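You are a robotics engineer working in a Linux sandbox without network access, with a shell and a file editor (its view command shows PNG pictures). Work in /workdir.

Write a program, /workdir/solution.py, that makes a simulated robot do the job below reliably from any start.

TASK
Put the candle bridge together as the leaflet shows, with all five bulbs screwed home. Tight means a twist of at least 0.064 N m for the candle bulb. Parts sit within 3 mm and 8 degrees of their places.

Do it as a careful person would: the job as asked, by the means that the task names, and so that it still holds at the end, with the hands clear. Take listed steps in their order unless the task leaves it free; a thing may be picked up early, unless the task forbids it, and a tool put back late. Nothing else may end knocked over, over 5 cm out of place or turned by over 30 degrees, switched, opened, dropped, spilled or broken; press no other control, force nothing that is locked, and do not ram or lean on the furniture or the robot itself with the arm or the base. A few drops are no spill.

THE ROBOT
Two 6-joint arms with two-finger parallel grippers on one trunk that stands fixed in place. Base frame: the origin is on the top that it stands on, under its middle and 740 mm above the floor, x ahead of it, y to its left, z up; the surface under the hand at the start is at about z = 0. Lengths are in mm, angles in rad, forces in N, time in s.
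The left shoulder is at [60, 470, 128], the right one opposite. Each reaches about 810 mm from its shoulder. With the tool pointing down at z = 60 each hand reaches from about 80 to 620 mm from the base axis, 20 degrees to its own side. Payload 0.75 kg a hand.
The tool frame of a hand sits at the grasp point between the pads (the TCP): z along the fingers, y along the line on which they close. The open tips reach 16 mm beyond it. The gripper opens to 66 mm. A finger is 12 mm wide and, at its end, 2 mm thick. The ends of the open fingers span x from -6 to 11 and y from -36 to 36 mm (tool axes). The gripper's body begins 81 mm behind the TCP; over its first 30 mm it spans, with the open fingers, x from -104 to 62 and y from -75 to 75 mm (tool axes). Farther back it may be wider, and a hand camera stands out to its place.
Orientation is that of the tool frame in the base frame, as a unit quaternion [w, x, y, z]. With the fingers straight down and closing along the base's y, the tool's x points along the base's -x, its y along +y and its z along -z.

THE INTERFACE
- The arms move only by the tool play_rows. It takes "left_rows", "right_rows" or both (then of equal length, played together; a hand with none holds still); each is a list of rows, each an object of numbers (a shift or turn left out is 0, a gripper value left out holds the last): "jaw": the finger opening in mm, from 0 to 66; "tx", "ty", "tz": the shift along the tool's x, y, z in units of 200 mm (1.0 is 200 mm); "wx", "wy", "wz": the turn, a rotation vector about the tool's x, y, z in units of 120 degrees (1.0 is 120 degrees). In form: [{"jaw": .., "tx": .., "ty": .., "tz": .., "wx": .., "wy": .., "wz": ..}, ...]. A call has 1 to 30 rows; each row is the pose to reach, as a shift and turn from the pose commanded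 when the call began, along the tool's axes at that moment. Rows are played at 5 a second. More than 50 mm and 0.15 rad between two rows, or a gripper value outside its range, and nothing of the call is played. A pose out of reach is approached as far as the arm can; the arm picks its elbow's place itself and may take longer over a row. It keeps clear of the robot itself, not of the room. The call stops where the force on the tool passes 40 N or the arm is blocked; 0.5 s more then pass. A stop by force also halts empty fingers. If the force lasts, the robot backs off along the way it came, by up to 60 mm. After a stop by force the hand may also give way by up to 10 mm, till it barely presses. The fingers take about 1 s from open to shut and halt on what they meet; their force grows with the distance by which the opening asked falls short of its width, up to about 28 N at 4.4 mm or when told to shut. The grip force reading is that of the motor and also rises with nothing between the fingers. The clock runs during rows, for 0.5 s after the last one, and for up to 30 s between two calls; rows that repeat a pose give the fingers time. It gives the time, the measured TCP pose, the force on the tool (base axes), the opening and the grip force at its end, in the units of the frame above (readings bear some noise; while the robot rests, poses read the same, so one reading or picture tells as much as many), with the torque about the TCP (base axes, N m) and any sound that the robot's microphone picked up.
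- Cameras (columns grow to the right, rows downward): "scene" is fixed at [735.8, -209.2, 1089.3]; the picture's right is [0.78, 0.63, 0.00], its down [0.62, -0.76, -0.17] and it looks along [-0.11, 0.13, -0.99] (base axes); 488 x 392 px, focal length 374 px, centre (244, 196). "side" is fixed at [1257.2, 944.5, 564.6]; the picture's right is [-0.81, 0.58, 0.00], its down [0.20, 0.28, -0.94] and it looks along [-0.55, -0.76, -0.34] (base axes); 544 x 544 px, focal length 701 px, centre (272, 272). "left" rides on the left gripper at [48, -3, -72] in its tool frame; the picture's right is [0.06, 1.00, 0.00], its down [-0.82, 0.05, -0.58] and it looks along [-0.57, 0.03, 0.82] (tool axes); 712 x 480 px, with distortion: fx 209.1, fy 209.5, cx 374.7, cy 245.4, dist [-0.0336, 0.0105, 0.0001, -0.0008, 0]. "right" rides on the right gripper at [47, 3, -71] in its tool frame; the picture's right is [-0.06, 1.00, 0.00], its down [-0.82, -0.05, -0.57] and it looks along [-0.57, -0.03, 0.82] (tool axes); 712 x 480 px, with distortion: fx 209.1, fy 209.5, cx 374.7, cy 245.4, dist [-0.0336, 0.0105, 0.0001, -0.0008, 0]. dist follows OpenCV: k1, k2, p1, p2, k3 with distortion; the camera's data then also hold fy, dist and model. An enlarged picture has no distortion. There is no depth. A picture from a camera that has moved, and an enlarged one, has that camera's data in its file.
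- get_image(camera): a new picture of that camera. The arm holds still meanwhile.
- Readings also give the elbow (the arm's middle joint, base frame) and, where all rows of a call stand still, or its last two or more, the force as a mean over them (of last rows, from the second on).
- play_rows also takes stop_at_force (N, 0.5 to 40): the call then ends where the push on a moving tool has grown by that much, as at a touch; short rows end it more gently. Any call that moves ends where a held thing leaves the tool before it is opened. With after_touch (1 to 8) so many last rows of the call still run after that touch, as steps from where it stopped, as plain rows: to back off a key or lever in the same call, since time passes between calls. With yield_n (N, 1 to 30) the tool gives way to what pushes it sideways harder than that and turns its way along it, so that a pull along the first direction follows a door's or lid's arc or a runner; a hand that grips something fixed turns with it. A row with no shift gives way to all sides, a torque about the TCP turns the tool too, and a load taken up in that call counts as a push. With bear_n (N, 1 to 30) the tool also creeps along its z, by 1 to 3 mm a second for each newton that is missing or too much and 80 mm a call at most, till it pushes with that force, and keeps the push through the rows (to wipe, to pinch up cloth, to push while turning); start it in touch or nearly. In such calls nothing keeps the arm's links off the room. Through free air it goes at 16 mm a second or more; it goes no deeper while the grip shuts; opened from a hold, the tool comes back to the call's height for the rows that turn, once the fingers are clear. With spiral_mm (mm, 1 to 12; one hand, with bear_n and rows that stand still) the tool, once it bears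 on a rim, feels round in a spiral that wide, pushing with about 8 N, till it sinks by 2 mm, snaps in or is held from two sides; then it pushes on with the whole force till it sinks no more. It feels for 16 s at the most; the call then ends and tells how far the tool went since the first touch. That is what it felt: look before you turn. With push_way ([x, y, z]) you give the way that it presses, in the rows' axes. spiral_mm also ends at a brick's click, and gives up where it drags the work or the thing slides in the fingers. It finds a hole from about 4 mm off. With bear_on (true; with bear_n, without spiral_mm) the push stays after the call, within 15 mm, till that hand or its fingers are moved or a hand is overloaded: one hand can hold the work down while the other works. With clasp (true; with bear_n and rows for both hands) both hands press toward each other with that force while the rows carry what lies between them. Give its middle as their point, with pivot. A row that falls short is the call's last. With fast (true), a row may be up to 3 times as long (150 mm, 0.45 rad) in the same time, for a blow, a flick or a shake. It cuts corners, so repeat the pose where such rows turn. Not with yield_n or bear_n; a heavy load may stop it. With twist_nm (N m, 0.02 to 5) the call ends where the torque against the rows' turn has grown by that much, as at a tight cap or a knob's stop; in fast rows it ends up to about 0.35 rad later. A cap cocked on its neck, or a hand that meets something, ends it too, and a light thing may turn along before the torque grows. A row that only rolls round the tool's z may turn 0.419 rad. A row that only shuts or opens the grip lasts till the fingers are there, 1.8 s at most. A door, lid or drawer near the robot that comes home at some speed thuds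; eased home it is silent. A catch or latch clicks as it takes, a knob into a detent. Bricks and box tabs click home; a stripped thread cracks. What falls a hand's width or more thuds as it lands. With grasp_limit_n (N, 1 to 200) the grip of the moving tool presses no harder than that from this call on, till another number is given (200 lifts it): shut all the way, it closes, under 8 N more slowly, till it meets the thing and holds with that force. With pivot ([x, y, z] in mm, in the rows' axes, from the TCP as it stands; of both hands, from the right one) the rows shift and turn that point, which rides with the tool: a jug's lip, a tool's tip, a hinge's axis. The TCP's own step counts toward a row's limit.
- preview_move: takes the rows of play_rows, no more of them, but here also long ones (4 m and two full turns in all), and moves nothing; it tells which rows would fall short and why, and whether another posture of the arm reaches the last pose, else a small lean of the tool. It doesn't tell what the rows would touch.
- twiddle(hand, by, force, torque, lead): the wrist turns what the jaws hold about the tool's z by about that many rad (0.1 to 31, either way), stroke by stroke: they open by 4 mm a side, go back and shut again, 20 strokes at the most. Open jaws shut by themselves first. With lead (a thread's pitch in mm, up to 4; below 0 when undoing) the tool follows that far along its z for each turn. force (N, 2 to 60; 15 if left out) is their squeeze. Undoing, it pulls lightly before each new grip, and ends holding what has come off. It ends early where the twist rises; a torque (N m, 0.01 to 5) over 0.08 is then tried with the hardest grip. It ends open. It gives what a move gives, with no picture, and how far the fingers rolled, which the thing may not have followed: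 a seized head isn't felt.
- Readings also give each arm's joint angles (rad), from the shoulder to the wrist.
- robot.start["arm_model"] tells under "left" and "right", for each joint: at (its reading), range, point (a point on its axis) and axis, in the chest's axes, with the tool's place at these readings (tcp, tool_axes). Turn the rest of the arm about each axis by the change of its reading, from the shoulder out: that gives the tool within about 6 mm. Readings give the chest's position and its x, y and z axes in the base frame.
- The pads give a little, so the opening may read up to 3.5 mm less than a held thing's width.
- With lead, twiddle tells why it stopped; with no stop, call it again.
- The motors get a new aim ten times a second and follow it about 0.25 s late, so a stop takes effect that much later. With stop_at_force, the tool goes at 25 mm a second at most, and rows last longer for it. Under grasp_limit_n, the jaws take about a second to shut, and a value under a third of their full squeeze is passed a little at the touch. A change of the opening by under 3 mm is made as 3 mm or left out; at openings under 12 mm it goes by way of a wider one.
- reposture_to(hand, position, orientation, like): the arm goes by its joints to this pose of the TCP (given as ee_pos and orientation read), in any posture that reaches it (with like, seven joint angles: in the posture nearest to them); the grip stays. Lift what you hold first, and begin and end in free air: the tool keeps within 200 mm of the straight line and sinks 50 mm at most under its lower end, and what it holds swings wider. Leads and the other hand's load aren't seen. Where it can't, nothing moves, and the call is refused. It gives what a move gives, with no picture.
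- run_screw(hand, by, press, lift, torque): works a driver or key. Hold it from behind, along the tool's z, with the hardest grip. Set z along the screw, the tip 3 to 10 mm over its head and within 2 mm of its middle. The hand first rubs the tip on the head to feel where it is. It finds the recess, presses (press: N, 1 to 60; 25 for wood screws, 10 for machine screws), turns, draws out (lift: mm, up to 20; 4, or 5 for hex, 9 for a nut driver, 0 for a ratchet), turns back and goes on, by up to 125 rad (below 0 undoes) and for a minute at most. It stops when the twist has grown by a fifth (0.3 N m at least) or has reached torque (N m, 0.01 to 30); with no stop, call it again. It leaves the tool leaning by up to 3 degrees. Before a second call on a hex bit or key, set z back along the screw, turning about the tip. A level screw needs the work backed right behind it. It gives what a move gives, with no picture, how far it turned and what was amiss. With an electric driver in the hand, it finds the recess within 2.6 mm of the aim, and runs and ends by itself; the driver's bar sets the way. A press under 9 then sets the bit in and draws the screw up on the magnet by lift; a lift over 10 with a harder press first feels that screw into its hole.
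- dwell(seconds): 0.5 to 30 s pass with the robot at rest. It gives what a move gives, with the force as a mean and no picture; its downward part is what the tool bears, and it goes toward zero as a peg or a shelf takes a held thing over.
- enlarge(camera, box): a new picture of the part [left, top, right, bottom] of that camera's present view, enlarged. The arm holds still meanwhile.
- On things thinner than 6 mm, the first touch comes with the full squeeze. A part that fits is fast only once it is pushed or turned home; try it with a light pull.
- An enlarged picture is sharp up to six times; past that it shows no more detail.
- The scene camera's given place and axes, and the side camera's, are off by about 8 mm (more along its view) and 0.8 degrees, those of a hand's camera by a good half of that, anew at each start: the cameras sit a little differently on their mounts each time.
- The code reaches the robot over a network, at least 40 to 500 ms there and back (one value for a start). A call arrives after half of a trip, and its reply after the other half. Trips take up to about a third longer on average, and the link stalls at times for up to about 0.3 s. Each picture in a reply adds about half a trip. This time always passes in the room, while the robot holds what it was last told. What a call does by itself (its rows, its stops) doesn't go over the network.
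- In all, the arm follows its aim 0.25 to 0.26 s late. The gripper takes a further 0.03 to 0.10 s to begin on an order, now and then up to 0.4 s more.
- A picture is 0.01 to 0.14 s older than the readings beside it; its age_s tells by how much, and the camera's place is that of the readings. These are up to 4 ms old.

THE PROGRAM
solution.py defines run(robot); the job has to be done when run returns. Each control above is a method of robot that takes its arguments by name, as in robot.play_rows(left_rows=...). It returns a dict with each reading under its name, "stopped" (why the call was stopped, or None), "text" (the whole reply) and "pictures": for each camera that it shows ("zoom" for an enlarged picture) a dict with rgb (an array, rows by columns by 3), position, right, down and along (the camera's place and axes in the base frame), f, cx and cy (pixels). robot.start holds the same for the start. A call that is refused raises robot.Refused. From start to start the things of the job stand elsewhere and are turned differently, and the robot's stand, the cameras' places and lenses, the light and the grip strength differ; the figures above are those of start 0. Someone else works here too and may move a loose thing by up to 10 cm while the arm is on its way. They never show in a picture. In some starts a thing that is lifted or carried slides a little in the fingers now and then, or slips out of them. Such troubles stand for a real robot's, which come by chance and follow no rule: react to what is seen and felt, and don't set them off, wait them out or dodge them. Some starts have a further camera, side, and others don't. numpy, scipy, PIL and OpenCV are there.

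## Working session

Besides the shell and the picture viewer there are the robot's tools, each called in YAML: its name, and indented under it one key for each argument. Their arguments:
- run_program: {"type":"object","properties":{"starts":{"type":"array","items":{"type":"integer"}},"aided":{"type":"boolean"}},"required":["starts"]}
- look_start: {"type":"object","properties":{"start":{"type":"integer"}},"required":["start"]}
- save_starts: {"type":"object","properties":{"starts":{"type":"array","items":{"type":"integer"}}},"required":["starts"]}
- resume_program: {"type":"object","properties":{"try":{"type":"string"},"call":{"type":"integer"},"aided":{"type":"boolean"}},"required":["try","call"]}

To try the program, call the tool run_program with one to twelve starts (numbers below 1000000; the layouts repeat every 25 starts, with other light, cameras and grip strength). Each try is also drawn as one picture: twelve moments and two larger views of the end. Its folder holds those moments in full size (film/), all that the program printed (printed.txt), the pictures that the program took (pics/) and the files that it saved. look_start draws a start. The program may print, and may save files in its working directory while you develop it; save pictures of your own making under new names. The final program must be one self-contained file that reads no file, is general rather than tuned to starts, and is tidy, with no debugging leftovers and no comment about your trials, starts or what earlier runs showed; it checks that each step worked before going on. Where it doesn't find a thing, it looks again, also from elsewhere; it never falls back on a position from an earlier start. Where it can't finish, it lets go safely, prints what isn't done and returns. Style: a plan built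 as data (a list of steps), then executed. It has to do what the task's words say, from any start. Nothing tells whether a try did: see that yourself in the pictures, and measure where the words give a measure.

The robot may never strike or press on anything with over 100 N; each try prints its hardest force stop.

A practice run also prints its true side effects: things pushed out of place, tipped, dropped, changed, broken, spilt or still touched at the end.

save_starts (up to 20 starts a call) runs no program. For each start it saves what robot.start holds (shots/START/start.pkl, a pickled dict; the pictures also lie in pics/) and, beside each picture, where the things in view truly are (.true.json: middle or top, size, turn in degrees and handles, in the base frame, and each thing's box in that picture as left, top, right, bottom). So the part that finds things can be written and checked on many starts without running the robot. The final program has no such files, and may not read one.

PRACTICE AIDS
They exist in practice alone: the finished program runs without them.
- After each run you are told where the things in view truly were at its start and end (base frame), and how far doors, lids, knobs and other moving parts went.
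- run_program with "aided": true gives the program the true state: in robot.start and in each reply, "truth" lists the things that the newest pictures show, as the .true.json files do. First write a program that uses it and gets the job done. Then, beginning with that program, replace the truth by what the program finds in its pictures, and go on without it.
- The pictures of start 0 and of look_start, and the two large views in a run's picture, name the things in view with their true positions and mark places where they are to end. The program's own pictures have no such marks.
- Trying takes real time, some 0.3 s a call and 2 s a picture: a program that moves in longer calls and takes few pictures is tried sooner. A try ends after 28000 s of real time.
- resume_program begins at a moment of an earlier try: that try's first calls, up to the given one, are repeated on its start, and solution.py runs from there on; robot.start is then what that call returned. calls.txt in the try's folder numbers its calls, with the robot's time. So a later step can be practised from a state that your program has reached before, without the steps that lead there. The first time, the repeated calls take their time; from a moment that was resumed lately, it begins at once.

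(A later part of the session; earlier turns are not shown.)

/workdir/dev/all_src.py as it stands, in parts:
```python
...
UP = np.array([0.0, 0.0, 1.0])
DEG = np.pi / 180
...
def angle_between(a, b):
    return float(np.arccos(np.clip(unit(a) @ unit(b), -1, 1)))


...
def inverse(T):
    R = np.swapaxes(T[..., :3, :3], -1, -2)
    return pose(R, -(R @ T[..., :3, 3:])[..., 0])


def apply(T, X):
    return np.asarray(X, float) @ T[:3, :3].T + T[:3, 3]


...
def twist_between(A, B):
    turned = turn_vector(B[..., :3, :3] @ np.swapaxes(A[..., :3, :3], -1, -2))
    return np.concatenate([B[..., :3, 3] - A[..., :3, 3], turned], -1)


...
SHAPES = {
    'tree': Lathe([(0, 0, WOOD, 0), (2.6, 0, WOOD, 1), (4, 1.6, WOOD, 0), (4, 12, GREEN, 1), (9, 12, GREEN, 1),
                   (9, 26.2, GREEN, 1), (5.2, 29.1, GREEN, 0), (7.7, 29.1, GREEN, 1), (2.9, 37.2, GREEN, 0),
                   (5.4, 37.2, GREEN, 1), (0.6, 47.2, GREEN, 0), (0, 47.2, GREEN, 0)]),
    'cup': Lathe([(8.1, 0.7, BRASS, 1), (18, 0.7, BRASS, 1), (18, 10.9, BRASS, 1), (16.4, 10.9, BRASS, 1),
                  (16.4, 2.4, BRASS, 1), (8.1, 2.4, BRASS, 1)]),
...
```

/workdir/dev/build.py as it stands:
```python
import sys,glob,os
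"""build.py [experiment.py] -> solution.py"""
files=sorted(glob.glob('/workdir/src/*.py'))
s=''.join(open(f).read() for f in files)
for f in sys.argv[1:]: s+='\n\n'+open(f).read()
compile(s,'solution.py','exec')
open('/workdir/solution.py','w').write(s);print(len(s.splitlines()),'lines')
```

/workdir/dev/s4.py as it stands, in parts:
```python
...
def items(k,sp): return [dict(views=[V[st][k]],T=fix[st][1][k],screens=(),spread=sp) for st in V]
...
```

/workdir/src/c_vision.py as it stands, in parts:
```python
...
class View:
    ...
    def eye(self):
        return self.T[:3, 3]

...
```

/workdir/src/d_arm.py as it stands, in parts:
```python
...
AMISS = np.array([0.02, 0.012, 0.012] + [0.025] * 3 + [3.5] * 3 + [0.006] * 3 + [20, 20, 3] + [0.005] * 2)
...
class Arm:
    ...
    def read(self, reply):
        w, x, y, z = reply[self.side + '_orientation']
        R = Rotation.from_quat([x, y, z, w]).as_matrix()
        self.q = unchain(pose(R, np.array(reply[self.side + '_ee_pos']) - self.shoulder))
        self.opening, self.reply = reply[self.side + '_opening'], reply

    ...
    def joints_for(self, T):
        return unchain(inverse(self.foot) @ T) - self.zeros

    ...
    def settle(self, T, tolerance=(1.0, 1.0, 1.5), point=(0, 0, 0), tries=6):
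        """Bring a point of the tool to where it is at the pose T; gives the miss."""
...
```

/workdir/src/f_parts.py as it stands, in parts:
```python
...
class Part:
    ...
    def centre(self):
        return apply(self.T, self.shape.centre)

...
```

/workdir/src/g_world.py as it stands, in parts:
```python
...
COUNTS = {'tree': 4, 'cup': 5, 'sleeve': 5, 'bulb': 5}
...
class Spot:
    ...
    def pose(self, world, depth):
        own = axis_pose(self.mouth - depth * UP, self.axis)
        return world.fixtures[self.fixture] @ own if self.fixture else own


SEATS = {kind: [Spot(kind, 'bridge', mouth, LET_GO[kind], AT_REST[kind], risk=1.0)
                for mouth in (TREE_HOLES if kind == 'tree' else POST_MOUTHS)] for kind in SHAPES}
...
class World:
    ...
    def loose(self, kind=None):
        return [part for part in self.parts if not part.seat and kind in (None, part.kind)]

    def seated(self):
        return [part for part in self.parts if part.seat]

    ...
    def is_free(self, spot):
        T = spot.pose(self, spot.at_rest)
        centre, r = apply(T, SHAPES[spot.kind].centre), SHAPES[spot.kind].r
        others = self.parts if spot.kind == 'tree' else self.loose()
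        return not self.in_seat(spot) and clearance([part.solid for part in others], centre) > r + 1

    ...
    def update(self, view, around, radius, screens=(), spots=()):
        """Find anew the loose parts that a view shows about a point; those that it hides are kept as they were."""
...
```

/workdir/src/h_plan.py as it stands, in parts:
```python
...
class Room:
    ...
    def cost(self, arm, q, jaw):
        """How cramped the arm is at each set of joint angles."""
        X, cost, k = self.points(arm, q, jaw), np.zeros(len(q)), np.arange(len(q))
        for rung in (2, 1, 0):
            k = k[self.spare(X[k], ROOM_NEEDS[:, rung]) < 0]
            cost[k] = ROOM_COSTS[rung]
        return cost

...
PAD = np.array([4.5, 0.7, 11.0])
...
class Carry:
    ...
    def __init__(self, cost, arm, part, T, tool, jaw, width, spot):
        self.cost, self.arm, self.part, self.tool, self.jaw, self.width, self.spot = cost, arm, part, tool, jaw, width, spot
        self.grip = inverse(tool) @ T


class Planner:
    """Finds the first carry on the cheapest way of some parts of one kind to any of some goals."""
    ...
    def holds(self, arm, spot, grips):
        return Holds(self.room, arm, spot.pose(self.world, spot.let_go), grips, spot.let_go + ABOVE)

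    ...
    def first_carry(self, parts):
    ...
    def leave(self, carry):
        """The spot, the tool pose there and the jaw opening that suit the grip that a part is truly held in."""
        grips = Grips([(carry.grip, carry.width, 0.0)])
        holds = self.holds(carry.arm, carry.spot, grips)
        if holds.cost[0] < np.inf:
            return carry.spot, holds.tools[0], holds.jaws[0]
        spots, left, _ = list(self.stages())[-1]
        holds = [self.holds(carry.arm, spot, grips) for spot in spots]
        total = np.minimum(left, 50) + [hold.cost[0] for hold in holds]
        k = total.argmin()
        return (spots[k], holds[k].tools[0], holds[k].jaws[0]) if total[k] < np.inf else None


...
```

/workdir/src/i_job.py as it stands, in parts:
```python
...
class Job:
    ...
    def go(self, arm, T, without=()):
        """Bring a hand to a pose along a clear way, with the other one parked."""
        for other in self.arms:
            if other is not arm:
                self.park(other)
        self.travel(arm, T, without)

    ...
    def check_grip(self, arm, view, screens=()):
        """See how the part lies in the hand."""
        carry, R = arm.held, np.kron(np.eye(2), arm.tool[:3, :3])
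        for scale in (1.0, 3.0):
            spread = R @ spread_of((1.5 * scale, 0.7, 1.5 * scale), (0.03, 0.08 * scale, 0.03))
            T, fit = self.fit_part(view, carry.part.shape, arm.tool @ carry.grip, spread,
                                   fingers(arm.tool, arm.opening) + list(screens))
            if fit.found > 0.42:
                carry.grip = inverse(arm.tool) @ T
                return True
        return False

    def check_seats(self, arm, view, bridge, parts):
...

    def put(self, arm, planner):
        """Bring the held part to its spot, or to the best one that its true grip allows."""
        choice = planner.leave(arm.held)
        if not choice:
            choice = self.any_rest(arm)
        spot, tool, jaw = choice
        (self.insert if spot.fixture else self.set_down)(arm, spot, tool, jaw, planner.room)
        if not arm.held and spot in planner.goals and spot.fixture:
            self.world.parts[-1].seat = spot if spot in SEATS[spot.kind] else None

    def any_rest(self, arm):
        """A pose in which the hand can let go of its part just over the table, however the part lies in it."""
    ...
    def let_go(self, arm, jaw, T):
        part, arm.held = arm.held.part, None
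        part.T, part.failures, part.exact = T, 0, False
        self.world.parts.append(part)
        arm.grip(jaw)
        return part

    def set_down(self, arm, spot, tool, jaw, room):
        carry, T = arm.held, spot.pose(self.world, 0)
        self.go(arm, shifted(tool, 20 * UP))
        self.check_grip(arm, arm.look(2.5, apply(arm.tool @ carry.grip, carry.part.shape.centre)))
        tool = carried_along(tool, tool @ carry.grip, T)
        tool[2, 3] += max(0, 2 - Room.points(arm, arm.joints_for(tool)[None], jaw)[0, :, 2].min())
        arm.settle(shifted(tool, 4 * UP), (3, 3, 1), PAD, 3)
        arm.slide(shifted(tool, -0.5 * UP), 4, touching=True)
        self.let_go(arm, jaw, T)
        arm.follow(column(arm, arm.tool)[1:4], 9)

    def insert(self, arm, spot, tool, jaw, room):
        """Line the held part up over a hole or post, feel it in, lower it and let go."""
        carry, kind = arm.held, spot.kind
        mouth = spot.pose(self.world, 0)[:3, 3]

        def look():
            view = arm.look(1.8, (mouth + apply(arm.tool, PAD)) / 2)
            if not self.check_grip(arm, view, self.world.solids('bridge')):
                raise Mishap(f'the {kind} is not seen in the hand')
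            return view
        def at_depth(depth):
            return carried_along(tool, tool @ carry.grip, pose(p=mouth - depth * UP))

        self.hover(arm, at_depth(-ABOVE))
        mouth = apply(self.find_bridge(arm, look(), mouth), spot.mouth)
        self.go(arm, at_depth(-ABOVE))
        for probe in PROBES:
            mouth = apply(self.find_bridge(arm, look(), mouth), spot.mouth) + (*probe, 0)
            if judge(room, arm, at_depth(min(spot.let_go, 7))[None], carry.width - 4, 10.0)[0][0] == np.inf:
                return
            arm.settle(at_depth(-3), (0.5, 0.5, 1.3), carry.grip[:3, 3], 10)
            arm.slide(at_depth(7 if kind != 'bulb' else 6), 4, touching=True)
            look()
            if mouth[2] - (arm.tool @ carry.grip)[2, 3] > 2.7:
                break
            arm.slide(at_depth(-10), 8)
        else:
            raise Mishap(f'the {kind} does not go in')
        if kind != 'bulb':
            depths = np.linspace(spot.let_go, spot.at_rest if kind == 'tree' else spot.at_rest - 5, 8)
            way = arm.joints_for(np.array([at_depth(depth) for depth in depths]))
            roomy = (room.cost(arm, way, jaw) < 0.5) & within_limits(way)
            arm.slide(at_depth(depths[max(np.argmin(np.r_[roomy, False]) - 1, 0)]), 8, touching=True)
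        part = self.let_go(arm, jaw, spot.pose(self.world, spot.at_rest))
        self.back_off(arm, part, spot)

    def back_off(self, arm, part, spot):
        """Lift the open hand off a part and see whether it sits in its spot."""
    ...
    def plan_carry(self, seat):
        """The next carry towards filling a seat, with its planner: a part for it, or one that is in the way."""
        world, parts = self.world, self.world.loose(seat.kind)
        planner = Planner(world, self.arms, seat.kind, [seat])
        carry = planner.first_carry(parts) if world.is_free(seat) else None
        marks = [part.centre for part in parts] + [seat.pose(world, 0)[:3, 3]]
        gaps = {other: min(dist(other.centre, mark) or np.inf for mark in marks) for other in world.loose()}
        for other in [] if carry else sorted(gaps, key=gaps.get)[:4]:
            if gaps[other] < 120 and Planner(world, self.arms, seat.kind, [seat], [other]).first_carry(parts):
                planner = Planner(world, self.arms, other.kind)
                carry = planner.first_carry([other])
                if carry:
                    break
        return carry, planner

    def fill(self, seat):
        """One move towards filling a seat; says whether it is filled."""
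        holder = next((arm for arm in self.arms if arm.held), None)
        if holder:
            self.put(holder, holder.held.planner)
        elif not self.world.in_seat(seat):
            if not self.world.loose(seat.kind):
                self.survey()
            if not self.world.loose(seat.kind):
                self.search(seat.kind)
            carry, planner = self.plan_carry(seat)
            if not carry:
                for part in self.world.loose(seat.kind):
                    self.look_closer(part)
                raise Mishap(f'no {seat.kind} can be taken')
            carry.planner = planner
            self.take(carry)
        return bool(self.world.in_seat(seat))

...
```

```bash
cd /workdir; python3 - <<'E'
s=open('src/i_job.py').read()
s=s.replace('''    def put(self, arm, planner):
        """Bring the held part to its spot, or to the best one that its true grip allows."""
        choice = planner.leave(arm.held)
        if not choice:
            choice = self.any_rest(arm)
        spot, tool, jaw = choice
        (self.insert if spot.fixture else self.set_down)(arm, spot, tool, jaw, planner.room)
        if not arm.held and spot in planner.goals and spot.fixture:
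            self.world.parts[-1].seat = spot if spot in SEATS[spot.kind] else None
''','''    def put(self, arm, seat):
        """Bring the held part to its spot, or to the best one that its true grip allows."""
        kind = arm.held.part.kind
        planner = Planner(self.world, self.arms, kind, [seat] if arm.held.for_seat else None)
        spot, tool, jaw = planner.leave(arm.held) or self.any_rest(arm)
        if not spot.fixture:
            self.set_down(arm, spot, tool, jaw)
        elif self.insert(arm, spot, tool, jaw, planner.room):
            part = self.let_go(arm, jaw, spot.pose(self.world, spot.at_rest))
            part.seat = seat if spot is seat else None
            self.back_off(arm, part)
''')
s=s.replace("def set_down(self, arm, spot, tool, jaw, room):","def set_down(self, arm, spot, tool, jaw):")
s=s.replace('''        part = self.let_go(arm, jaw, spot.pose(self.world, spot.at_rest))
        self.back_off(arm, part, spot)

    def back_off(self, arm, part, spot):''','''        return True

    def back_off(self, arm, part):''')
s=s.replace('''"""Line the held part up over a hole or post, feel it in, lower it and let go."""''','''"""Line the held part up over a hole or post, feel it in and lower it; gives up if its grip no longer serves."""''')
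s=s.replace('''== np.inf:
                return
            arm.settle(at_depth(-3)''','''== np.inf:
                return False
            arm.settle(at_depth(-3)''')
s=s.replace('''        planner = Planner(world, self.arms, seat.kind, [seat])
        carry = planner.first_carry(parts) if world.is_free(seat) else None
''','''        carry = Planner(world, self.arms, seat.kind, [seat]).first_carry(parts) if world.is_free(seat) else None
''').replace('''                planner = Planner(world, self.arms, other.kind)
                carry = planner.first_carry([other])
                if carry:
                    break
        return carry, planner
''','''                carry = Planner(world, self.arms, other.kind).first_carry([other])
                if carry:
                    carry.for_seat = False
                    break
        return carry
''').replace("towards filling a seat, with its planner: a part","towards filling a seat: of a part").replace("or one that is in the way","or of one that is in the way")
s=s.replace("self.put(holder, holder.held.planner)","self.put(holder, seat)").replace("carry, planner = self.plan_carry(seat)","carry = self.plan_carry(seat)").replace("            carry.planner = planner\n","")
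open('src/i_job.py','w').write(s)
s=open('src/h_plan.py').read()
s=s.replace("        self.grip = inverse(tool) @ T\n","        self.grip, self.for_seat = inverse(tool) @ T, True\n")
s=s.replace('''        if holds.cost[0] < np.inf:
            return carry.spot''','''        if holds.cost[0] < np.inf and self.world.is_free(carry.spot):
            return carry.spot''')
open('src/h_plan.py','w').write(s)
E
cat > dev/xlog.py <<'E'
import pickle, time, traceback, sys, types
np.set_printoptions(precision=1,suppress=True,linewidth=200)
_F=open('log.txt','w');_S=dict(n=0,t=0,pic=None,last=None);_V=[];_real_print=print
def log(*a): _real_print('%4d %4d'%(_S['n'],_S['t']),*a,file=_F,flush=True)
def print(*a): log('PRINT',*a);_real_print('%d'%_S['n'],*[str(x)[:110] for x in a])
class Spy:
    def __init__(s,r): s.r=r;s.start=r.start;s.Refused=r.Refused
    def __getattr__(s,name):
        def f(**k):
            out=getattr(s.r,name)(**k);_S['n']+=1;_S['t']=out.get('t',_S['t']);_S['last']=out
            if out.get('pictures'): _S['pic']=_S['n']
            x=[l for l in out['text'].split('\n') if any(w in l.lower() for w in('sound','hear','short'))] if name=='play_rows' else 0
            if x or out.get('stopped'): log('REPLY',out.get('stopped'),x)
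            return out
        return f
def wrap(cls,name,after=None,before=None):
    old=getattr(cls,name)
    def f(*a,**k):
        if before: before(*a,**k)
        out=old(*a,**k)
        if after: after(out,*a,**k)
        return out
    setattr(cls,name,f)
def keepv(tag,view,**k): _V.append(dict(tag=tag,n=_S['pic'],f=view.f,middle=view.middle,T=view.T.copy(),balance=view.balance,**k))
def tw(A,B,p=(0,0,0)): return np.r_[apply(B,p)-apply(A,p)],round(angle_between(A[:3,2],B[:3,2])/DEG,1)
def gname(G,tool):
    if abs(G[1,2])>.7: return 'ends'
    return 'h%d/%d%s'%(apply(inverse(G),PAD)[2]+.5,round(np.degrees(np.arctan2(-G[0,2],-G[2,2]))),'r%d'%np.degrees(np.arcsin(tool[2,1])) if abs(tool[2,1])>.05 else '')
def sname(s): return '%s%s'%(s.fixture or 'table',np.int_(s.mouth[:2]))
def _fb(out,job,arm,view,about,spread):
    T,f=out;W=job.world.fixtures['bridge'];l=apply(inverse(W),about);log('    bridge n%d f%.2f l%.2f'%(f.count,f.found,f.least),apply(T,l)-about,twist_between(W,T)[3:]/DEG);keepv('bridge',view,pose=T,tool=arm.tool,opening=arm.opening)
wrap(Job,'fit_bridge',_fb)
def _fp(out,job,view,shape,T,spread,screens):
    kind=[k for k in SHAPES if SHAPES[k] is shape][0];T2,f=out;who=sys._getframe(2).f_code.co_name
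    log('    %s %s n%d f%.2f l%.2f'%(who,kind,f.count,f.found,f.least),*tw(T,T2,shape.centre),*((apply(T2,shape.centre),'tilt%d'%(angle_between(T2[:3,2],UP)/DEG)) if who=='pinpoint' else ()));keepv(who,view,kind=kind,pose=T2,prior=T)
wrap(Job,'fit_part',_fp)
wrap(Job,'take',before=lambda job,c:log('TAKE',c.arm.side,c.part.kind,c.part.centre,'tilt%d'%(angle_between(c.part.axis,UP)/DEG),gname(c.grip,c.tool),'jaw%d'%c.jaw,'>',sname(c.spot),'%.1f'%c.cost,'cpu%d'%time.process_time()))
wrap(Job,'insert',before=lambda job,arm,spot,tool,jaw,room:log('INSERT',spot.kind,sname(spot),gname(arm.held.grip,tool),'jaw%d'%jaw,'q',arm.joints_for(tool)))
wrap(Job,'set_down',before=lambda job,arm,spot,tool,jaw:log('SETDOWN',spot.kind,sname(spot),gname(arm.held.grip,tool)))
wrap(Job,'let_go',before=lambda job,arm,jaw,T:log('  let go, foot off rest',(arm.tool@arm.held.grip)[:3,3]-T[:3,3],'F',arm.reply[arm.side+'_force']))
wrap(Job,'screw',before=lambda job,seat:log('SCREW',sname(seat)))
wrap(Job,'inspect',before=lambda job,k:log('INSPECT',k))
wrap(Job,'search',before=lambda job,k:print('SEARCH',k))
wrap(Job,'bulb_depth',lambda out,job,arm,b:log('  depth %.2f'%out[1],out[0]))
wrap(Job,'follow_part',lambda out,*a:out or log('  follow_part failed'))
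wrap(Job,'calibrate',lambda out,job,a:log('CAL',a.side,a.amiss*AMISS*([1000]*6+[1]*3+[1000]*3+[1]*3+[1000]*2),a.balance*100))
def _sv(out,job):
    log('SURVEY',{k:(T[:2,3].round().tolist(),round(float(np.degrees(np.arctan2(T[1,0],T[0,0]))),1)) for k,T in job.world.fixtures.items()},[len(job.world.loose(k)) for k in COUNTS])
    for p in job.world.loose(): log('    ',p.kind,p.centre.round(),'tilt%d'%(angle_between(p.axis,UP)/DEG),'%.2f'%p.share)
wrap(Job,'survey',_sv)
wrap(World,'update',lambda out,w,view,around,radius,*a:radius>160 or (log('    update',[(p.kind,np.int_(p.centre).tolist(),int(angle_between(p.axis,UP)/DEG),round(float(p.share),2)) for p in out]),keepv('update',view,parts=[(p.kind,p.T) for p in w.parts])))
wrap(Arm,'settle',lambda out,arm,T,tol=0,*a:log('    settle',out,'calls',_S['n']-_S['n0']),lambda *a:_S.update(n0=_S['n']))
wrap(Arm,'grip',lambda out,arm,jaw,*a:log('  grip',round(float(jaw)),out,'Tq',arm.reply[arm.side+'_torque'],'F',arm.reply[arm.side+'_force']),lambda arm,jaw,*a:jaw and arm.jaw==0 and not arm.held and log('  before opening Tq',arm.reply[arm.side+'_torque'],'F',arm.reply[arm.side+'_force']))
_ls=longest_stroke
def longest_stroke(*a):
    o=_ls(*a);o and log('  stroke',o[0].side,gname(o[1],np.eye(4)),'from %d arc %d'%(o[2]/DEG,o[3]/DEG));return o
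wrap(Job,'__init__',lambda out,job,robot:_S.update(job=job))
_run=run
def run(robot):
    try: _run(Spy(robot))
    except Exception: print(traceback.format_exc().split('\n')[-2]);log(traceback.format_exc())
    finally:
        pickle.dump(_V,open('views.pkl','wb'));w=_S['job'].world
        if w: print('END cpu%d'%time.process_time(),'seated',[sum(p.kind==k for p in w.seated()) for k in COUNTS],'checked',sum(p.checked for p in w.seated()),'tight',sum(p.tight for p in w.seated()))
E
cd dev; python3 build.py xlog.py
```

```text
2277 lines
```

run_program:
  starts: [0,3]

```text
start 0: the program ran to its end; ended at 618 s after 355 calls; force stops 0; side effects: tree is still touched; picture: runs/018_start0/film.png
truly, at the start (base frame, mm): candle bridge middle [460.0, 0.0, 79.0], turned 90.0 degrees; drip cup middle [662.0, -250.0, 15.0], turned 31.0 degrees; candle sleeve middle [343.0, -444.0, 10.0], turned 150.0 degrees; drip cup middle [584.0, -248.0, 14.0], turned 147.0 degrees; candle sleeve middle [579.0, -375.0, 42.0], turned 90.0 degrees; drip cup middle [515.0, -300.0, 18.0], turned 90.0 degrees; candle sleeve middle [480.0, -230.0, 28.0], turned -3.0 degrees; drip cup middle [423.0, -284.0, 18.0], turned -152.0 degrees; candle sleeve middle [423.0, -350.0, 42.0], turned 176.0 degrees; drip cup middle [309.0, -228.0, 6.0], turned -8.0 degrees; candle sleeve middle [314.0, -366.0, 30.0], turned 178.0 degrees; wooden tree middle [582.0, 207.0, 24.0], turned 65.0 degrees; wooden tree middle [561.0, 294.0, 32.0], turned 88.0 degrees; wooden tree middle [532.0, 209.0, 9.0], turned -2.0 degrees; wooden tree middle [601.0, 244.0, 24.0], turned -101.0 degrees; candle bulb middle [642.0, 209.0, 9.0], turned 1.0 degrees
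truly, at the end (base frame, mm): candle bridge middle [460.0, 2.0, 79.0], turned 90.0 degrees; drip cup middle [662.0, -250.0, 15.0], turned 31.0 degrees; candle sleeve middle [343.0, -444.0, 10.0], turned 150.0 degrees; drip cup middle [584.0, -248.0, 14.0], turned 147.0 degrees; candle sleeve middle [579.0, -375.0, 42.0], turned 90.0 degrees; drip cup middle [515.0, -300.0, 18.0], turned 90.0 degrees; candle sleeve middle [481.0, -228.0, 26.0], turned 0.0 degrees; drip cup middle [423.0, -284.0, 18.0], turned -152.0 degrees; candle sleeve middle [423.0, -350.0, 42.0], turned 176.0 degrees; drip cup middle [309.0, -228.0, 6.0], turned -8.0 degrees; candle sleeve middle [314.0, -366.0, 30.0], turned 178.0 degrees; wooden tree middle [447.0, 79.0, 146.0], turned 163.0 degrees; wooden tree middle [549.0, 114.0, 9.0], turned -108.0 degrees; wooden tree middle [273.0, -665.0, 280.0], turned 56.0 degrees; wooden tree middle [400.0, 18.0, 9.0], turned -177.0 degrees; candle bulb middle [642.0, 209.0, 9.0], turned 1.0 degrees
79 a tree is not where it was
97 a tree is not where it was
210 a tree is not where it was
228 a tree is not where it was
278 a tree is not where it was
295 a tree is not where it was
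354 not done: fill
355 END cpu56 seated [0, 0, 0, 0] checked 0 tight 0

start 3: the program ran to its end; ended at 593 s after 435 calls; force stops 0; side effects: none; picture: runs/018_start3/film.png
truly, at the start (base frame, mm): candle bridge middle [429.0, 9.0, 79.0], turned 95.0 degrees; drip cup middle [676.0, -430.0, 12.0], turned 79.0 degrees; candle sleeve middle [628.0, -262.0, 42.0], turned 139.0 degrees; drip cup middle [579.0, -300.0, 18.0], turned 90.0 degrees; candle sleeve middle [571.0, -358.0, 42.0], turned -76.0 degrees; drip cup middle [515.0, -300.0, 18.0], turned 90.0 degrees; candle sleeve middle [408.0, -386.0, 42.0], turned 134.0 degrees; drip cup middle [441.0, -321.0, 18.0], turned -113.0 degrees; candle sleeve middle [520.0, -219.0, 10.0], turned 1.0 degrees; drip cup middle [311.0, -287.0, 6.0], turned 76.0 degrees; candle sleeve middle [315.0, -349.0, 30.0], turned -179.0 degrees; wooden tree middle [596.0, 215.0, 24.0], turned -16.0 degrees; wooden tree middle [538.0, 218.0, 24.0], turned 137.0 degrees; wooden tree middle [483.0, 290.0, 32.0], turned 90.0 degrees; wooden tree middle [419.0, 290.0, 32.0], turned 90.0 degrees; candle bulb middle [685.0, 311.0, 28.0], turned 103.0 degrees
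truly, at the end (base frame, mm): candle bridge middle [429.0, 10.0, 79.0], turned 95.0 degrees; drip cup middle [676.0, -430.0, 12.0], turned 79.0 degrees; candle sleeve middle [628.0, -262.0, 42.0], turned 139.0 degrees; drip cup middle [579.0, -300.0, 18.0], turned 90.0 degrees; candle sleeve middle [571.0, -358.0, 42.0], turned -76.0 degrees; drip cup middle [515.0, -300.0, 18.0], turned 90.0 degrees; candle sleeve middle [408.0, -386.0, 42.0], turned 134.0 degrees; drip cup middle [441.0, -321.0, 18.0], turned -113.0 degrees; candle sleeve middle [520.0, -219.0, 10.0], turned 1.0 degrees; drip cup middle [311.0, -287.0, 6.0], turned 76.0 degrees; candle sleeve middle [315.0, -349.0, 30.0], turned -179.0 degrees; wooden tree middle [457.0, 54.0, 33.0], turned -75.0 degrees; wooden tree middle [410.0, 7.0, 169.0], turned 111.0 degrees; wooden tree middle [483.0, 290.0, 32.0], turned 90.0 degrees; wooden tree middle [464.0, -29.0, 33.0], turned 52.0 degrees; candle bulb middle [685.0, 311.0, 28.0], turned 103.0 degrees
174 a tree is not where it was
193 a tree is not where it was
213 a tree is not where it was
233 a tree is not where it was
253 a tree is not where it was
273 a tree is not where it was
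293 a tree is not where it was
313 a tree is not where it was
333 a tree is not where it was
353 a tree is not where it was
373 a tree is not where it was
393 a tree is not where it was
413 a tree is not where it was
433 a tree is not where it was
433 not done: fill
435 END cpu78 seated [2, 0, 0, 0] checked 2 tight 0
```

```bash
cd /workdir; head -150 runs/018_start0/log.txt | cut -c1-190
```

```text
  15   10 SURVEY {'bridge': ([444.0, 9.0], -0.0), 'rack': ([499.0, -326.0], 0.0), 'stand': ([515.0, 339.0], -1.7), 'leaflet': ([239.0, 37.0], -1.5), 'edge': ([714.0, 0.0], 0.0)} [4, 5, 5, 5]
  15   10      cup [ 499. -291.   18.] tilt0 0.68
  15   10      cup [ 407. -275.   18.] tilt0 0.67
  15   10      sleeve [ 464. -220.   26.] tilt58 0.71
  15   10      cup [ 646. -241.   15.] tilt36 0.66
  15   10      sleeve [ 563. -366.   42.] tilt0 0.78
  15   10      sleeve [ 298. -357.   30.] tilt0 0.67
  15   10      sleeve [ 407. -341.   42.] tilt0 0.69
  15   10      cup [ 293. -220.    6.] tilt0 0.50
  15   10      cup [ 569. -240.   17.] tilt26 0.36
  15   10      bulb [626. 217.   9.] tilt90 0.86
  15   10      tree [546. 303.  32.] tilt0 0.71
  15   10      bulb [344. 294.  28.] tilt0 0.67
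  15   10      tree [516. 218.   9.] tilt90 0.58
  15   10      tree [567. 215.  24.] tilt0 0.60
  15   10      bulb [516. 374.  38.] tilt0 0.62
  15   10      bulb [580. 372.  38.] tilt0 0.59
  15   10      bulb [452. 376.  38.] tilt0 0.58
  15   10      tree [586. 253.  24.] tilt0 0.46
  15   10      sleeve [ 328. -434.   11.] tilt90 0.60
  17   26     bridge n584 f0.77 l0.64 [17.  -9.3 -1.5] [ 2.7 -1.4 -1.9]
  19   30     bridge n630 f0.78 l0.71 [ 1.1 -0.6  1. ] [-0.2 -0.4  0.1]
  21   35     bridge n664 f0.80 l0.63 [0.9 1.5 0.1] [-0.2  0.1 -0.1]
  24   44     bridge n685 f0.79 l0.70 [0.5 0.3 0.4] [ 0.1  0.  -0.1]
  26   48     bridge n469 f0.74 l0.65 [0.7 0.4 0.5] [ 0.   0.3 -0.2]
  28   53     bridge n530 f0.77 l0.70 [ 0.1  0.4 -0.1] [-0.  0. -0.]
  30   61     bridge n686 f0.75 l0.62 [-0.6  0.3 -1.1] [-0.1 -0.   0. ]
  30   61 CAL left [ 12.6   5.9  -0.5 -40.4  -8.  -25.5   0.8   0.2  -2.3   7.8  -7.3  -1.5 -17.3  10.   -0.9  -1.3  -4.7] [ 98.8 101.4 100. ]
  33   72     bridge n547 f0.78 l0.71 [14.9 -7.4  3.1] [ 1.7 -0.6 -1.1]
  35   77     bridge n787 f0.78 l0.66 [-2.4 -1.  -0.5] [0.2 0.  0.1]
  37   81     bridge n637 f0.80 l0.67 [-0.4  0.1  0.5] [-0.1  0.   0. ]
  40   92     bridge n793 f0.79 l0.73 [ 0.5 -0.3 -0.2] [0.  0.1 0. ]
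  42   99     bridge n666 f0.76 l0.68 [-0.1  0.   0.2] [ 0.1  0.1 -0. ]
  44  107     bridge n784 f0.75 l0.70 [-0.3  0.2  0.2] [ 0.1 -0.1  0. ]
  46  113     bridge n714 f0.74 l0.67 [-0.6 -0.1 -0.5] [-0.  -0.1 -0.1]
  46  113 CAL right [  2.1   6.4   8.   -5.1  19.2 -16.    0.8   2.5   1.1   2.1  -0.5  -1.3 -10.1   7.4   0.2  -1.7  -8.1] [ 97.7 101.6 100.9]
  46  113 TAKE left tree [545.6 303.   31.6] tilt0 h20/12 jaw32 > bridge[-20  82] 5.7 cpu11
  49  125     update [('tree', [545, 303, 31], 0, 0.66), ('tree', [585, 252, 23], 0, 0.42)]
  49  125     pinpoint tree n68 f0.78 l0.65 [ 0.1 -0.1 -0.4] 0.8 [545.7 303.   31.2] tilt0
  51  127     pinpoint tree n130 f0.78 l0.71 [-0.   0.1  0. ] 0.2 [545.7 303.1  31.3] tilt0
  52  130     settle [ 0.  -0.1  0.5] calls 1
  55  133     settle [-0.8 -0.1 -0.5] calls 3
  56  135   grip 0 16.5 Tq [0.07, 0.08, 0.01] F [3.9, -1.3, 0.1]
  58  137     check_grip tree n115 f0.72 l0.54 [ 0.4  0.5 -0. ] 0.0
  59  139   grip 0 16.5 Tq [-0.01, -0.05, 0.05] F [-0.7, -0.3, -3.2]
  59  139 INSERT tree bridge[-20  82] h21/12 jaw32 q [-0.8  0.5  1.   0.   1.4  0.1]
  61  142     check_grip tree n87 f0.76 l0.52 [ 0.2 -0.2 -0.4] 0.4
  61  142     bridge n759 f0.71 l0.64 [-0.1  0.1 -0.3] [0. 0. 0.]
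  63  146     check_grip tree n87 f0.77 l0.51 [0.  0.1 0. ] 0.3
  63  146     bridge n664 f0.78 l0.67 [-0.1 -0.1  0.3] [ 0.2 -0.   0.1]
  69  153     settle [0.1 0.2 0.8] calls 6
  71  155     check_grip tree n87 f0.77 l0.57 [-0. -0. -0.] 0.1
  72  157   let go, foot off rest [ 1.2 -1.8  7.3] F [3.5, -3.5, 2.9]
  72  157   before opening Tq [0.08, 0.02, -0.03] F [3.5, -3.5, 2.9]
  73  159   grip 32 31.6 Tq [-0.01, -0.08, -0.06] F [1.8, -0.7, 0.5]
  75  161     bridge n732 f0.70 l0.56 [-0.1 -0.1 -0.8] [ 0.1 -0.1 -0. ]
  75  161     check_seats tree n74 f0.38 l0.28 [ 0.1  1.6 -2.4] 0.7
  75  161 TAKE right tree [424.3  91.1 145.4] tilt0 h20/55 jaw32 > bridge[ 31 -42] 3.0 cpu14
  79  176     update []
  79  176 PRINT a tree is not where it was
  94  185 SURVEY {'bridge': ([444.0, 9.0], -0.0), 'rack': ([499.0, -326.0], 0.0), 'stand': ([515.0, 339.0], -1.7), 'leaflet': ([239.0, 37.0], -1.5), 'edge': ([714.0, 0.0], 0.0)} [4, 5, 5, 5]
  94  185      cup [ 499. -291.   18.] tilt0 0.69
  94  185      cup [ 407. -275.   18.] tilt0 0.68
  94  185      sleeve [ 464. -220.   26.] tilt58 0.72
  94  185      sleeve [ 563. -366.   42.] tilt0 0.77
  94  185      sleeve [ 298. -357.   30.] tilt0 0.67
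  94  185      sleeve [ 407. -341.   42.] tilt0 0.67
  94  185      cup [ 646. -241.   16.] tilt38 0.55
  94  185      cup [ 293. -220.    6.] tilt0 0.49
  94  185      cup [ 568. -239.   15.] tilt33 0.45
  94  185      bulb [626. 217.   9.] tilt90 0.86
  94  185      bulb [344. 294.  28.] tilt0 0.67
  94  185      tree [516. 218.   9.] tilt90 0.58
  94  185      tree [567. 216.  24.] tilt0 0.59
  94  185      bulb [579. 372.  38.] tilt0 0.58
  94  185      bulb [515. 374.  38.] tilt0 0.54
  94  185      bulb [451. 376.  38.] tilt0 0.51
  94  185      tree [586. 253.  24.] tilt0 0.49
  94  185      tree [383. 136.  25.] tilt27 0.33
  94  185      sleeve [ 328. -434.   11.] tilt90 0.56
  94  185 TAKE right tree [382.6 136.2  25.1] tilt27 h24/65r-21 jaw25 > bridge[ 31 -42] 4.7 cpu19
  97  206     update []
  97  206 PRINT a tree is not where it was
 112  216 SURVEY {'bridge': ([444.0, 9.0], -0.0), 'rack': ([499.0, -326.0], 0.0), 'stand': ([515.0, 339.0], -1.7), 'leaflet': ([239.0, 37.0], -1.5), 'edge': ([714.0, 0.0], 0.0)} [4, 5, 5, 5]
 112  216      sleeve [ 464. -220.   26.] tilt58 0.73
 112  216      cup [ 499. -291.   18.] tilt0 0.68
 112  216      cup [ 407. -275.   18.] tilt0 0.67
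 112  216      cup [ 646. -241.   15.] tilt36 0.67
 112  216      sleeve [ 563. -366.   42.] tilt0 0.77
 112  216      sleeve [ 299. -357.   30.] tilt0 0.68
 112  216      sleeve [ 407. -341.   42.] tilt0 0.69
 112  216      cup [ 293. -220.    6.] tilt0 0.51
 112  216      cup [ 568. -239.   14.] tilt29 0.42
 112  216      bulb [626. 217.   9.] tilt90 0.86
 112  216      bulb [344. 294.  28.] tilt0 0.68
 112  216      tree [516. 218.   9.] tilt90 0.55
 112  216      tree [567. 215.  24.] tilt0 0.58
 112  216      bulb [580. 372.  38.] tilt0 0.56
 112  216      bulb [515. 374.  38.] tilt0 0.55
 112  216      bulb [451. 377.  38.] tilt0 0.51
 112  216      tree [586. 253.  24.] tilt0 0.47
 112  216      tree [390. 129.  46.] tilt26 0.32
 112  216      sleeve [ 328. -434.   11.] tilt90 0.57
 112  216 TAKE left tree [566.6 215.5  23.6] tilt0 h20/12 jaw32 > bridge[-20  82] 5.7 cpu23
 114  232     update [('bulb', [625, 217, 9], 90, 0.76), ('tree', [585, 252, 23], 0, 0.6), ('tree', [566, 216, 23], 0, 0.56), ('tree', [515, 218, 9], 90, 0.45)]
 114  232     pinpoint tree n62 f0.81 l0.67 [ 0.7 -0.2 -0.7] 0.7 [566.7 216.1  22.9] tilt0
 116  236     pinpoint tree n142 f0.82 l0.74 [-0.  -0.1  0.1] 0.4 [566.7 216.   23. ] tilt0
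 119  240     settle [-0.5 -0.4  1.7] calls 3
 120  241     settle [ 0.3 -0.4 -1. ] calls 1
 121  243   grip 0 16.7 Tq [0.06, 0.09, 0.04] F [0.7, -0.5, 2.9]
 123  245     check_grip tree n125 f0.68 l0.50 [ 0.4  0.5 -0. ] 0.4
 124  247   grip 0 16.7 Tq [0.02, -0.09, 0.07] F [0.0, -0.1, -2.4]
 124  247 INSERT tree bridge[-20  82] h16/12 jaw32 q [-0.8  0.5  1.   0.   1.4  0.1]
 126  250     check_grip tree n90 f0.76 l0.50 [ 0.2 -0.3 -0.5] 0.5
 126  250     bridge n728 f0.66 l0.44 [ 0.   0.  -0.3] [ 0. -0.  0.]
 128  254     check_grip tree n92 f0.76 l0.63 [ 0.1  0.  -0. ] 0.4
 128  254     bridge n679 f0.74 l0.32 [-0.1  0.  -0. ] [ 0.2 -0.1  0.1]
 138  266     settle [-3.6 -5.9  4.2] calls 10
 140  268     check_grip tree n88 f0.71 l0.54 [-0.1  0.1  0.2] 3.4
 142  270     check_grip tree n87 f0.74 l0.63 [-0.3  0.2  0.4] 4.8
 142  270     bridge n596 f0.73 l0.31 [-1.   3.   0.4] [-0.1 -0.2  0.1]
 152  283     settle [ 0.8 -0.3 -2.7] calls 10
 154  285     check_grip tree n100 f0.52 l0.33 [-1.9  2.8  1.8] 22.9
 156  289     check_grip tree n112 f0.56 l0.46 [-0.9  0.7  1.4] 1.8
 156  289     bridge n435 f0.74 l0.59 [ 0.  -0.   0.1] [-0.1  0.  -0.2]
 157  291   grip 0 16.5 Tq [-0.02, -0.01, -0.04] F [6.1, -5.8, 1.1]
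 157  291 INSERT tree bridge[-20  82] h13/-20 jaw32 q [-0.7  0.6  1.1 -0.3  1.4 -1.9]
 159  297     check_grip tree n111 f0.62 l0.38 [-0.1 -0.  -1.2] 2.1
 159  297     bridge n378 f0.79 l0.74 [ 0.3 -0.1 -0.8] [ 0.1 -0.1 -0.1]
 161  300     check_grip tree n104 f0.62 l0.50 [ 0.1 -0.  -0.1] 0.6
 161  300     bridge n344 f0.76 l0.65 [-0.1  0.2 -0.6] [-0.1 -0.1 -0.1]
 169  310     settle [-0.2  0.2  0.3] calls 8
 171  312     check_grip tree n84 f0.53 l0.47 [-0.1 -1.1 -0.6] 0.5
 173  314     check_grip tree n83 f0.53 l0.31 [-0.   0.1 -0.3] 1.9
 173  314     bridge n306 f0.80 l0.71 [ 0.1  0.3 -0.4] [-0.1 -0.1 -0.1]
 176  318     settle [ 0.2  0.2 -0.2] calls 3
 178  320     check_grip tree n84 f0.48 l0.30 [-0.1 -0.1  0.7] 0.5
 180  323     check_grip tree n81 f0.57 l0.46 [-0.1 -0.   0.3] 8.7
 180  323     bridge n313 f0.77 l0.67 [ 0.3  0.3 -0.7] [-0.1 -0.1 -0.1]
 186  331     settle [-0.4 -0.1  0.3] calls 6
 188  333     check_grip tree n98 f0.73 l0.61 [0.1 0.6 1.6] 12.9
 190  335     check_grip tree n95 f0.68 l0.57 [ 0.  -0.1 -0. ] 0.3
 190  335     bridge n322 f0.75 l0.67 [ 0.4  0.4 -0.8] [-0.1  0.  -0.2]
 200  347     settle [ 0.7 -0.4  2. ] calls 10
 202  349     check_grip tree n99 f0.68 l0.55 [0.1 0.1 0.3] 0.2
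 203  351   let go, foot off rest [-0.3 -0.4 -0.2] F [1.5, -0.7, 2.5]
 203  351   before opening Tq [-0.05, 0.06, -0.07] F [1.5, -0.7, 2.5]
 204  353   grip 32 31.6 Tq [-0.04, -0.07, 0.03] F [-2.1, 1.5, -0.3]
 206  355     bridge n506 f0.78 l0.68 [ 0.1  0.  -0.5] [ 0.   0.  -0.1]
 206  355     check_seats tree n83 f0.66 l0.51 [ 0.8 -0.8 -0.1] 0.4
```

```bash
cd /workdir; sed -n '118,142p' runs/018_start0/calls.txt | cut -c1-330; grep -v "^ *[0-9]* *[0-9]*      [a-z]" runs/018_start3/log.txt | sed -n '18,110p' | cut -c1-150
```

```text
118 239.3 s play_rows
119 240.4 s play_rows
120 241.8 s play_rows
121 243.5 s play_rows
122 245.6 s play_rows
123 245.9 s enlarge
124 247.3 s play_rows
125 250.8 s play_rows
126 251.2 s enlarge
127 254.0 s play_rows
128 254.3 s enlarge
129 256.0 s play_rows
130 257.2 s play_rows
131 258.3 s play_rows
132 259.4 s play_rows
133 260.5 s play_rows
134 261.5 s play_rows
135 262.6 s play_rows
136 263.7 s play_rows
137 264.9 s play_rows
138 266.0 s play_rows
139 268.1 s play_rows
140 268.6 s enlarge
141 270.4 s play_rows
142 270.8 s enlarge
  48  104 TAKE left tree [422.7 286.2  31.6] tilt0 h24/55 jaw32 > bridge[ 31 -42] 4.6 cpu12
  51  115     update [('tree', [487, 286, 31], 0, 0.67), ('tree', [423, 286, 31], 0, 0.62)]
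  51  115     pinpoint tree n70 f0.81 l0.76 [ 0.  -0.3 -0. ] 0.7 [423.6 286.   31.6] tilt0
  53  118     pinpoint tree n166 f0.84 l0.83 [-0.5  0.6  0.4] 0.2 [423.  286.5  32. ] tilt0
  55  121     settle [ 0.8 -0.4  1. ] calls 2
  56  122     settle [ 0.6 -0.4  0.3] calls 1
  57  123   grip 0 16.7 Tq [0.0, -0.02, 0.1] F [0.9, -1.7, 2.3]
  59  125     check_grip tree n181 f0.72 l0.66 [ 0.1 -0.3 -0.7] 1.0
  60  126   grip 0 16.7 Tq [-0.02, -0.06, 0.04] F [-1.2, -0.5, -3.7]
  60  126 INSERT tree bridge[ 31 -42] h25/56 jaw32 q [-0.6  1.   0.8 -1.   1.2  1.7]
  62  130     check_grip tree n127 f0.79 l0.74 [-0.  -0.   0.1] 0.2
  62  130     bridge n1092 f0.69 l0.54 [0.2 1.2 0.9] [ 0.5 -0.7 -0.2]
  64  133     check_grip tree n127 f0.72 l0.66 [-0.  -0.1 -0. ] 0.1
  64  133     bridge n586 f0.80 l0.68 [-0.7  0.3 -0.2] [ 0.9 -1.6 -0.1]
  65  135     settle [ 0.3 -0.4 -0.2] calls 1
  67  136     check_grip tree n121 f0.70 l0.62 [-0.  -0.1 -0. ] 0.3
  69  138     check_grip tree n127 f0.72 l0.65 [ 0.1  0.1 -0. ] 0.1
  69  138     bridge n513 f0.80 l0.64 [-0.6  0.8  0.9] [ 0.7 -1.8 -0.1]
  75  144     settle [-0.1  0.1  0.2] calls 6
  77  146     check_grip tree n123 f0.71 l0.64 [-0.1 -0.1  0. ] 0.3
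  79  147     check_grip tree n127 f0.71 l0.66 [0.1 0.1 0. ] 0.2
  79  147     bridge n557 f0.79 l0.65 [-0.6  0.5  0.6] [ 0.8 -1.7 -0. ]
  83  152     settle [ 0.1  0.5 -0.2] calls 4
  85  154     check_grip tree n122 f0.70 l0.65 [-0.1 -0.1  0. ] 0.6
  87  155     check_grip tree n128 f0.71 l0.59 [ 0.  0. -0.] 0.4
  87  155     bridge n521 f0.79 l0.65 [-0.6  0.6  0.7] [ 0.7 -1.7 -0.1]
  91  159     settle [-0.1  0.1 -0.2] calls 4
  93  161     check_grip tree n122 f0.73 l0.66 [-0.  -0.1 -0. ] 0.3
  95  163     check_grip tree n129 f0.72 l0.64 [0.  0.1 0. ] 0.3
  95  163     bridge n572 f0.79 l0.65 [-0.6  0.3  0.6] [ 0.8 -1.5 -0. ]
  99  167     settle [0.  0.1 0.6] calls 4
 101  169     check_grip tree n123 f0.72 l0.65 [-0.1 -0.1  0. ] 0.5
 103  170     check_grip tree n127 f0.71 l0.66 [ 0.1  0.1 -0. ] 0.4
 103  170     bridge n535 f0.79 l0.67 [-0.4  0.9  1.6] [ 0.7 -1.8 -0. ]
 107  174     settle [-0.1 -0.3  0.5] calls 4
 109  176     check_grip tree n123 f0.70 l0.62 [-0.  -0.2  0. ] 0.4
 110  177   let go, foot off rest [-0.6 -1.7  8.7] F [-3.4, 2.5, 2.2]
 110  177   before opening Tq [-0.06, 0.02, -0.11] F [-3.4, 2.5, 2.2]
 111  179   grip 32 32.0 Tq [-0.07, -0.04, 0.02] F [-8.9, 6.5, -0.3]
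 113  181     bridge n1128 f0.73 l0.61 [-0.7 -0.7 -0.1] [ 0.2 -0.1  0.1]
 113  181     check_seats tree n88 f0.79 l0.68 [ 0.  -0.2 -0.3] 1.3
 113  181 TAKE left tree [599.7 210.5  23.7] tilt2 h20/45 jaw32 > bridge[31 42] 2.6 cpu17
 115  187     update [('tree', [598, 211, 23], 0, 0.61), ('tree', [540, 214, 23], 0, 0.5)]
 115  187     pinpoint tree n80 f0.80 l0.61 [ 0.4 -0.2 -0.5] 0.4 [599.  211.   23.1] tilt0
 117  189     pinpoint tree n178 f0.83 l0.75 [0.4 0.3 0.5] 0.2 [599.4 211.3  23.6] tilt0
 120  193     settle [-0.2  0.1 -1.1] calls 3
 122  195     settle [-0.1  0.5 -0.1] calls 2
 123  197   grip 0 16.3 Tq [-0.02, 0.01, -0.07] F [-5.6, 1.9, 1.0]
 125  198     check_grip tree n153 f0.72 l0.65 [-0.7 -0.6 -0.2] 0.2
 126  200   grip 0 16.3 Tq [0.0, -0.07, 0.02] F [1.1, 0.5, -3.0]
 126  200 INSERT tree bridge[31 42] h19/45 jaw32 q [-0.6  0.9  1.  -0.8  1.4  1.8]
 128  203     check_grip tree n97 f0.75 l0.66 [-0.1 -0.2 -0.1] 0.6
 128  203     bridge n726 f0.70 l0.54 [-0.1 -0.4  1. ] [ 0.8 -1.2 -0.1]
 130  205     check_grip tree n109 f0.77 l0.72 [0.  0.1 0.1] 0.5
 130  205     bridge n461 f0.83 l0.63 [-0.3  1.   1.4] [ 0.9 -2.4 -0. ]
 131  207     settle [-0.2 -0.4  0.3] calls 1
 133  209     check_grip tree n101 f0.76 l0.73 [-0.  -0.1  0. ] 0.4
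 134  210   let go, foot off rest [-1.9 -2.7  4. ] F [-0.6, -0.2, 2.7]
 134  210   before opening Tq [-0.04, 0.07, -0.02] F [-0.6, -0.2, 2.7]
 135  211   grip 32 32.3 Tq [-0.07, 0.01, -0.01] F [0.4, -0.7, 2.2]
 137  214     bridge n842 f0.74 l0.30 [-1.3 -2.3  1.5] [ 0.4 -1.9  0.2]
 137  214     check_seats tree n79 f0.80 l0.70 [ 0.1  0.7 -1.2] 2.3
 137  214 TAKE left tree [540.5 214.7  23.6] tilt0 h20/24 jaw32 > bridge[-20   0] 5.1 cpu20
 139  220     update [('tree', [541, 214, 23], 0, 0.68)]
 139  220     pinpoint tree n72 f0.78 l0.65 [ 0.   0.1 -0.2] 0.8 [541.7 214.5  23.4] tilt0
 141  222     pinpoint tree n168 f0.80 l0.69 [-0.2  0.1  0.4] 0.3 [541.5 214.6  23.8] tilt0
 143  225     settle [ 0.8 -0.1  1. ] calls 2
 147  228     settle [-0.   0.5 -1.5] calls 4
 148  230   grip 0 16.7 Tq [-0.02, -0.02, -0.04] F [5.8, -1.8, 0.0]
 150  232     check_grip tree n144 f0.72 l0.66 [ 0.   0.3 -0.5] 0.1
 151  233   grip 0 16.7 Tq [-0.06, -0.06, 0.02] F [0.4, -0.6, -3.8]
 151  233 INSERT tree bridge[-20   0] h19/24 jaw32 q [-0.9  0.5  1.1  0.   1.1  0. ]
 153  237     check_grip tree n101 f0.69 l0.56 [ 0.3 -0.3 -0.4] 0.3
 153  237     bridge n635 f0.78 l0.75 [-1.8 -0.7 -0.9] [ 0.1 -0.  -0. ]
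 155  240     check_grip tree n101 f0.72 l0.59 [-0.1  0.1  0.2] 0.2
 155  240     bridge n690 f0.73 l0.69 [-0.1 -0.1 -0.3] [0.1 0.  0.1]
 165  249     settle [-1.1  1.1 -2. ] calls 10
 167  251     check_grip tree n93 f0.72 l0.54 [-0.2  0.1  0.1] 0.4
 168  252   let go, foot off rest [ 1.3 -1.  -0.3] F [6.7, -7.9, 2.6]
 168  252   before opening Tq [0.06, 0.08, -0.02] F [6.7, -7.9, 2.6]
 169  253   grip 32 31.6 Tq [-0.04, 0.08, 0.04] F [5.4, -7.5, 1.3]
 171  255     bridge n697 f0.73 l0.69 [-0.2 -0.  -0.2] [ 0.  -0.1 -0. ]
 171  255     check_seats tree n86 f0.82 l0.79 [ 0.9 -0.4 -0.1] 0.7
 171  255 TAKE right tree [412.7   4.2 169.4] tilt0 h20/35 jaw32 > bridge[  31 -125] 2.3 cpu23
 174  269     update []
 174  269 PRINT a tree is not where it was
 190  275 SURVEY {'bridge': ([433.0, 6.0], 5.3), 'rack': ([518.0, -338.0], 0.1), 'stand': ([519.0, 321.0], -0.2), 'leaflet': ([291.0, -30.0], 3.7), 'e
 190  275 TAKE right tree [328.5  33.   23.4] tilt15 h24/35r13 jaw32 > bridge[  31 -125] 3.0 cpu28
 193  292     update []
 193  292 PRINT a tree is not where it was
 210  301 SURVEY {'bridge': ([433.0, 6.0], 5.3), 'rack': ([518.0, -338.0], 0.1), 'stand': ([519.0, 321.0], -0.2), 'leaflet': ([291.0, -30.0], 3.7), 'e
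 210  301 TAKE right tree [328.5  33.   23.4] tilt15 h24/35r13 jaw32 > bridge[  31 -125] 3.0 cpu32
 213  317     update []
```

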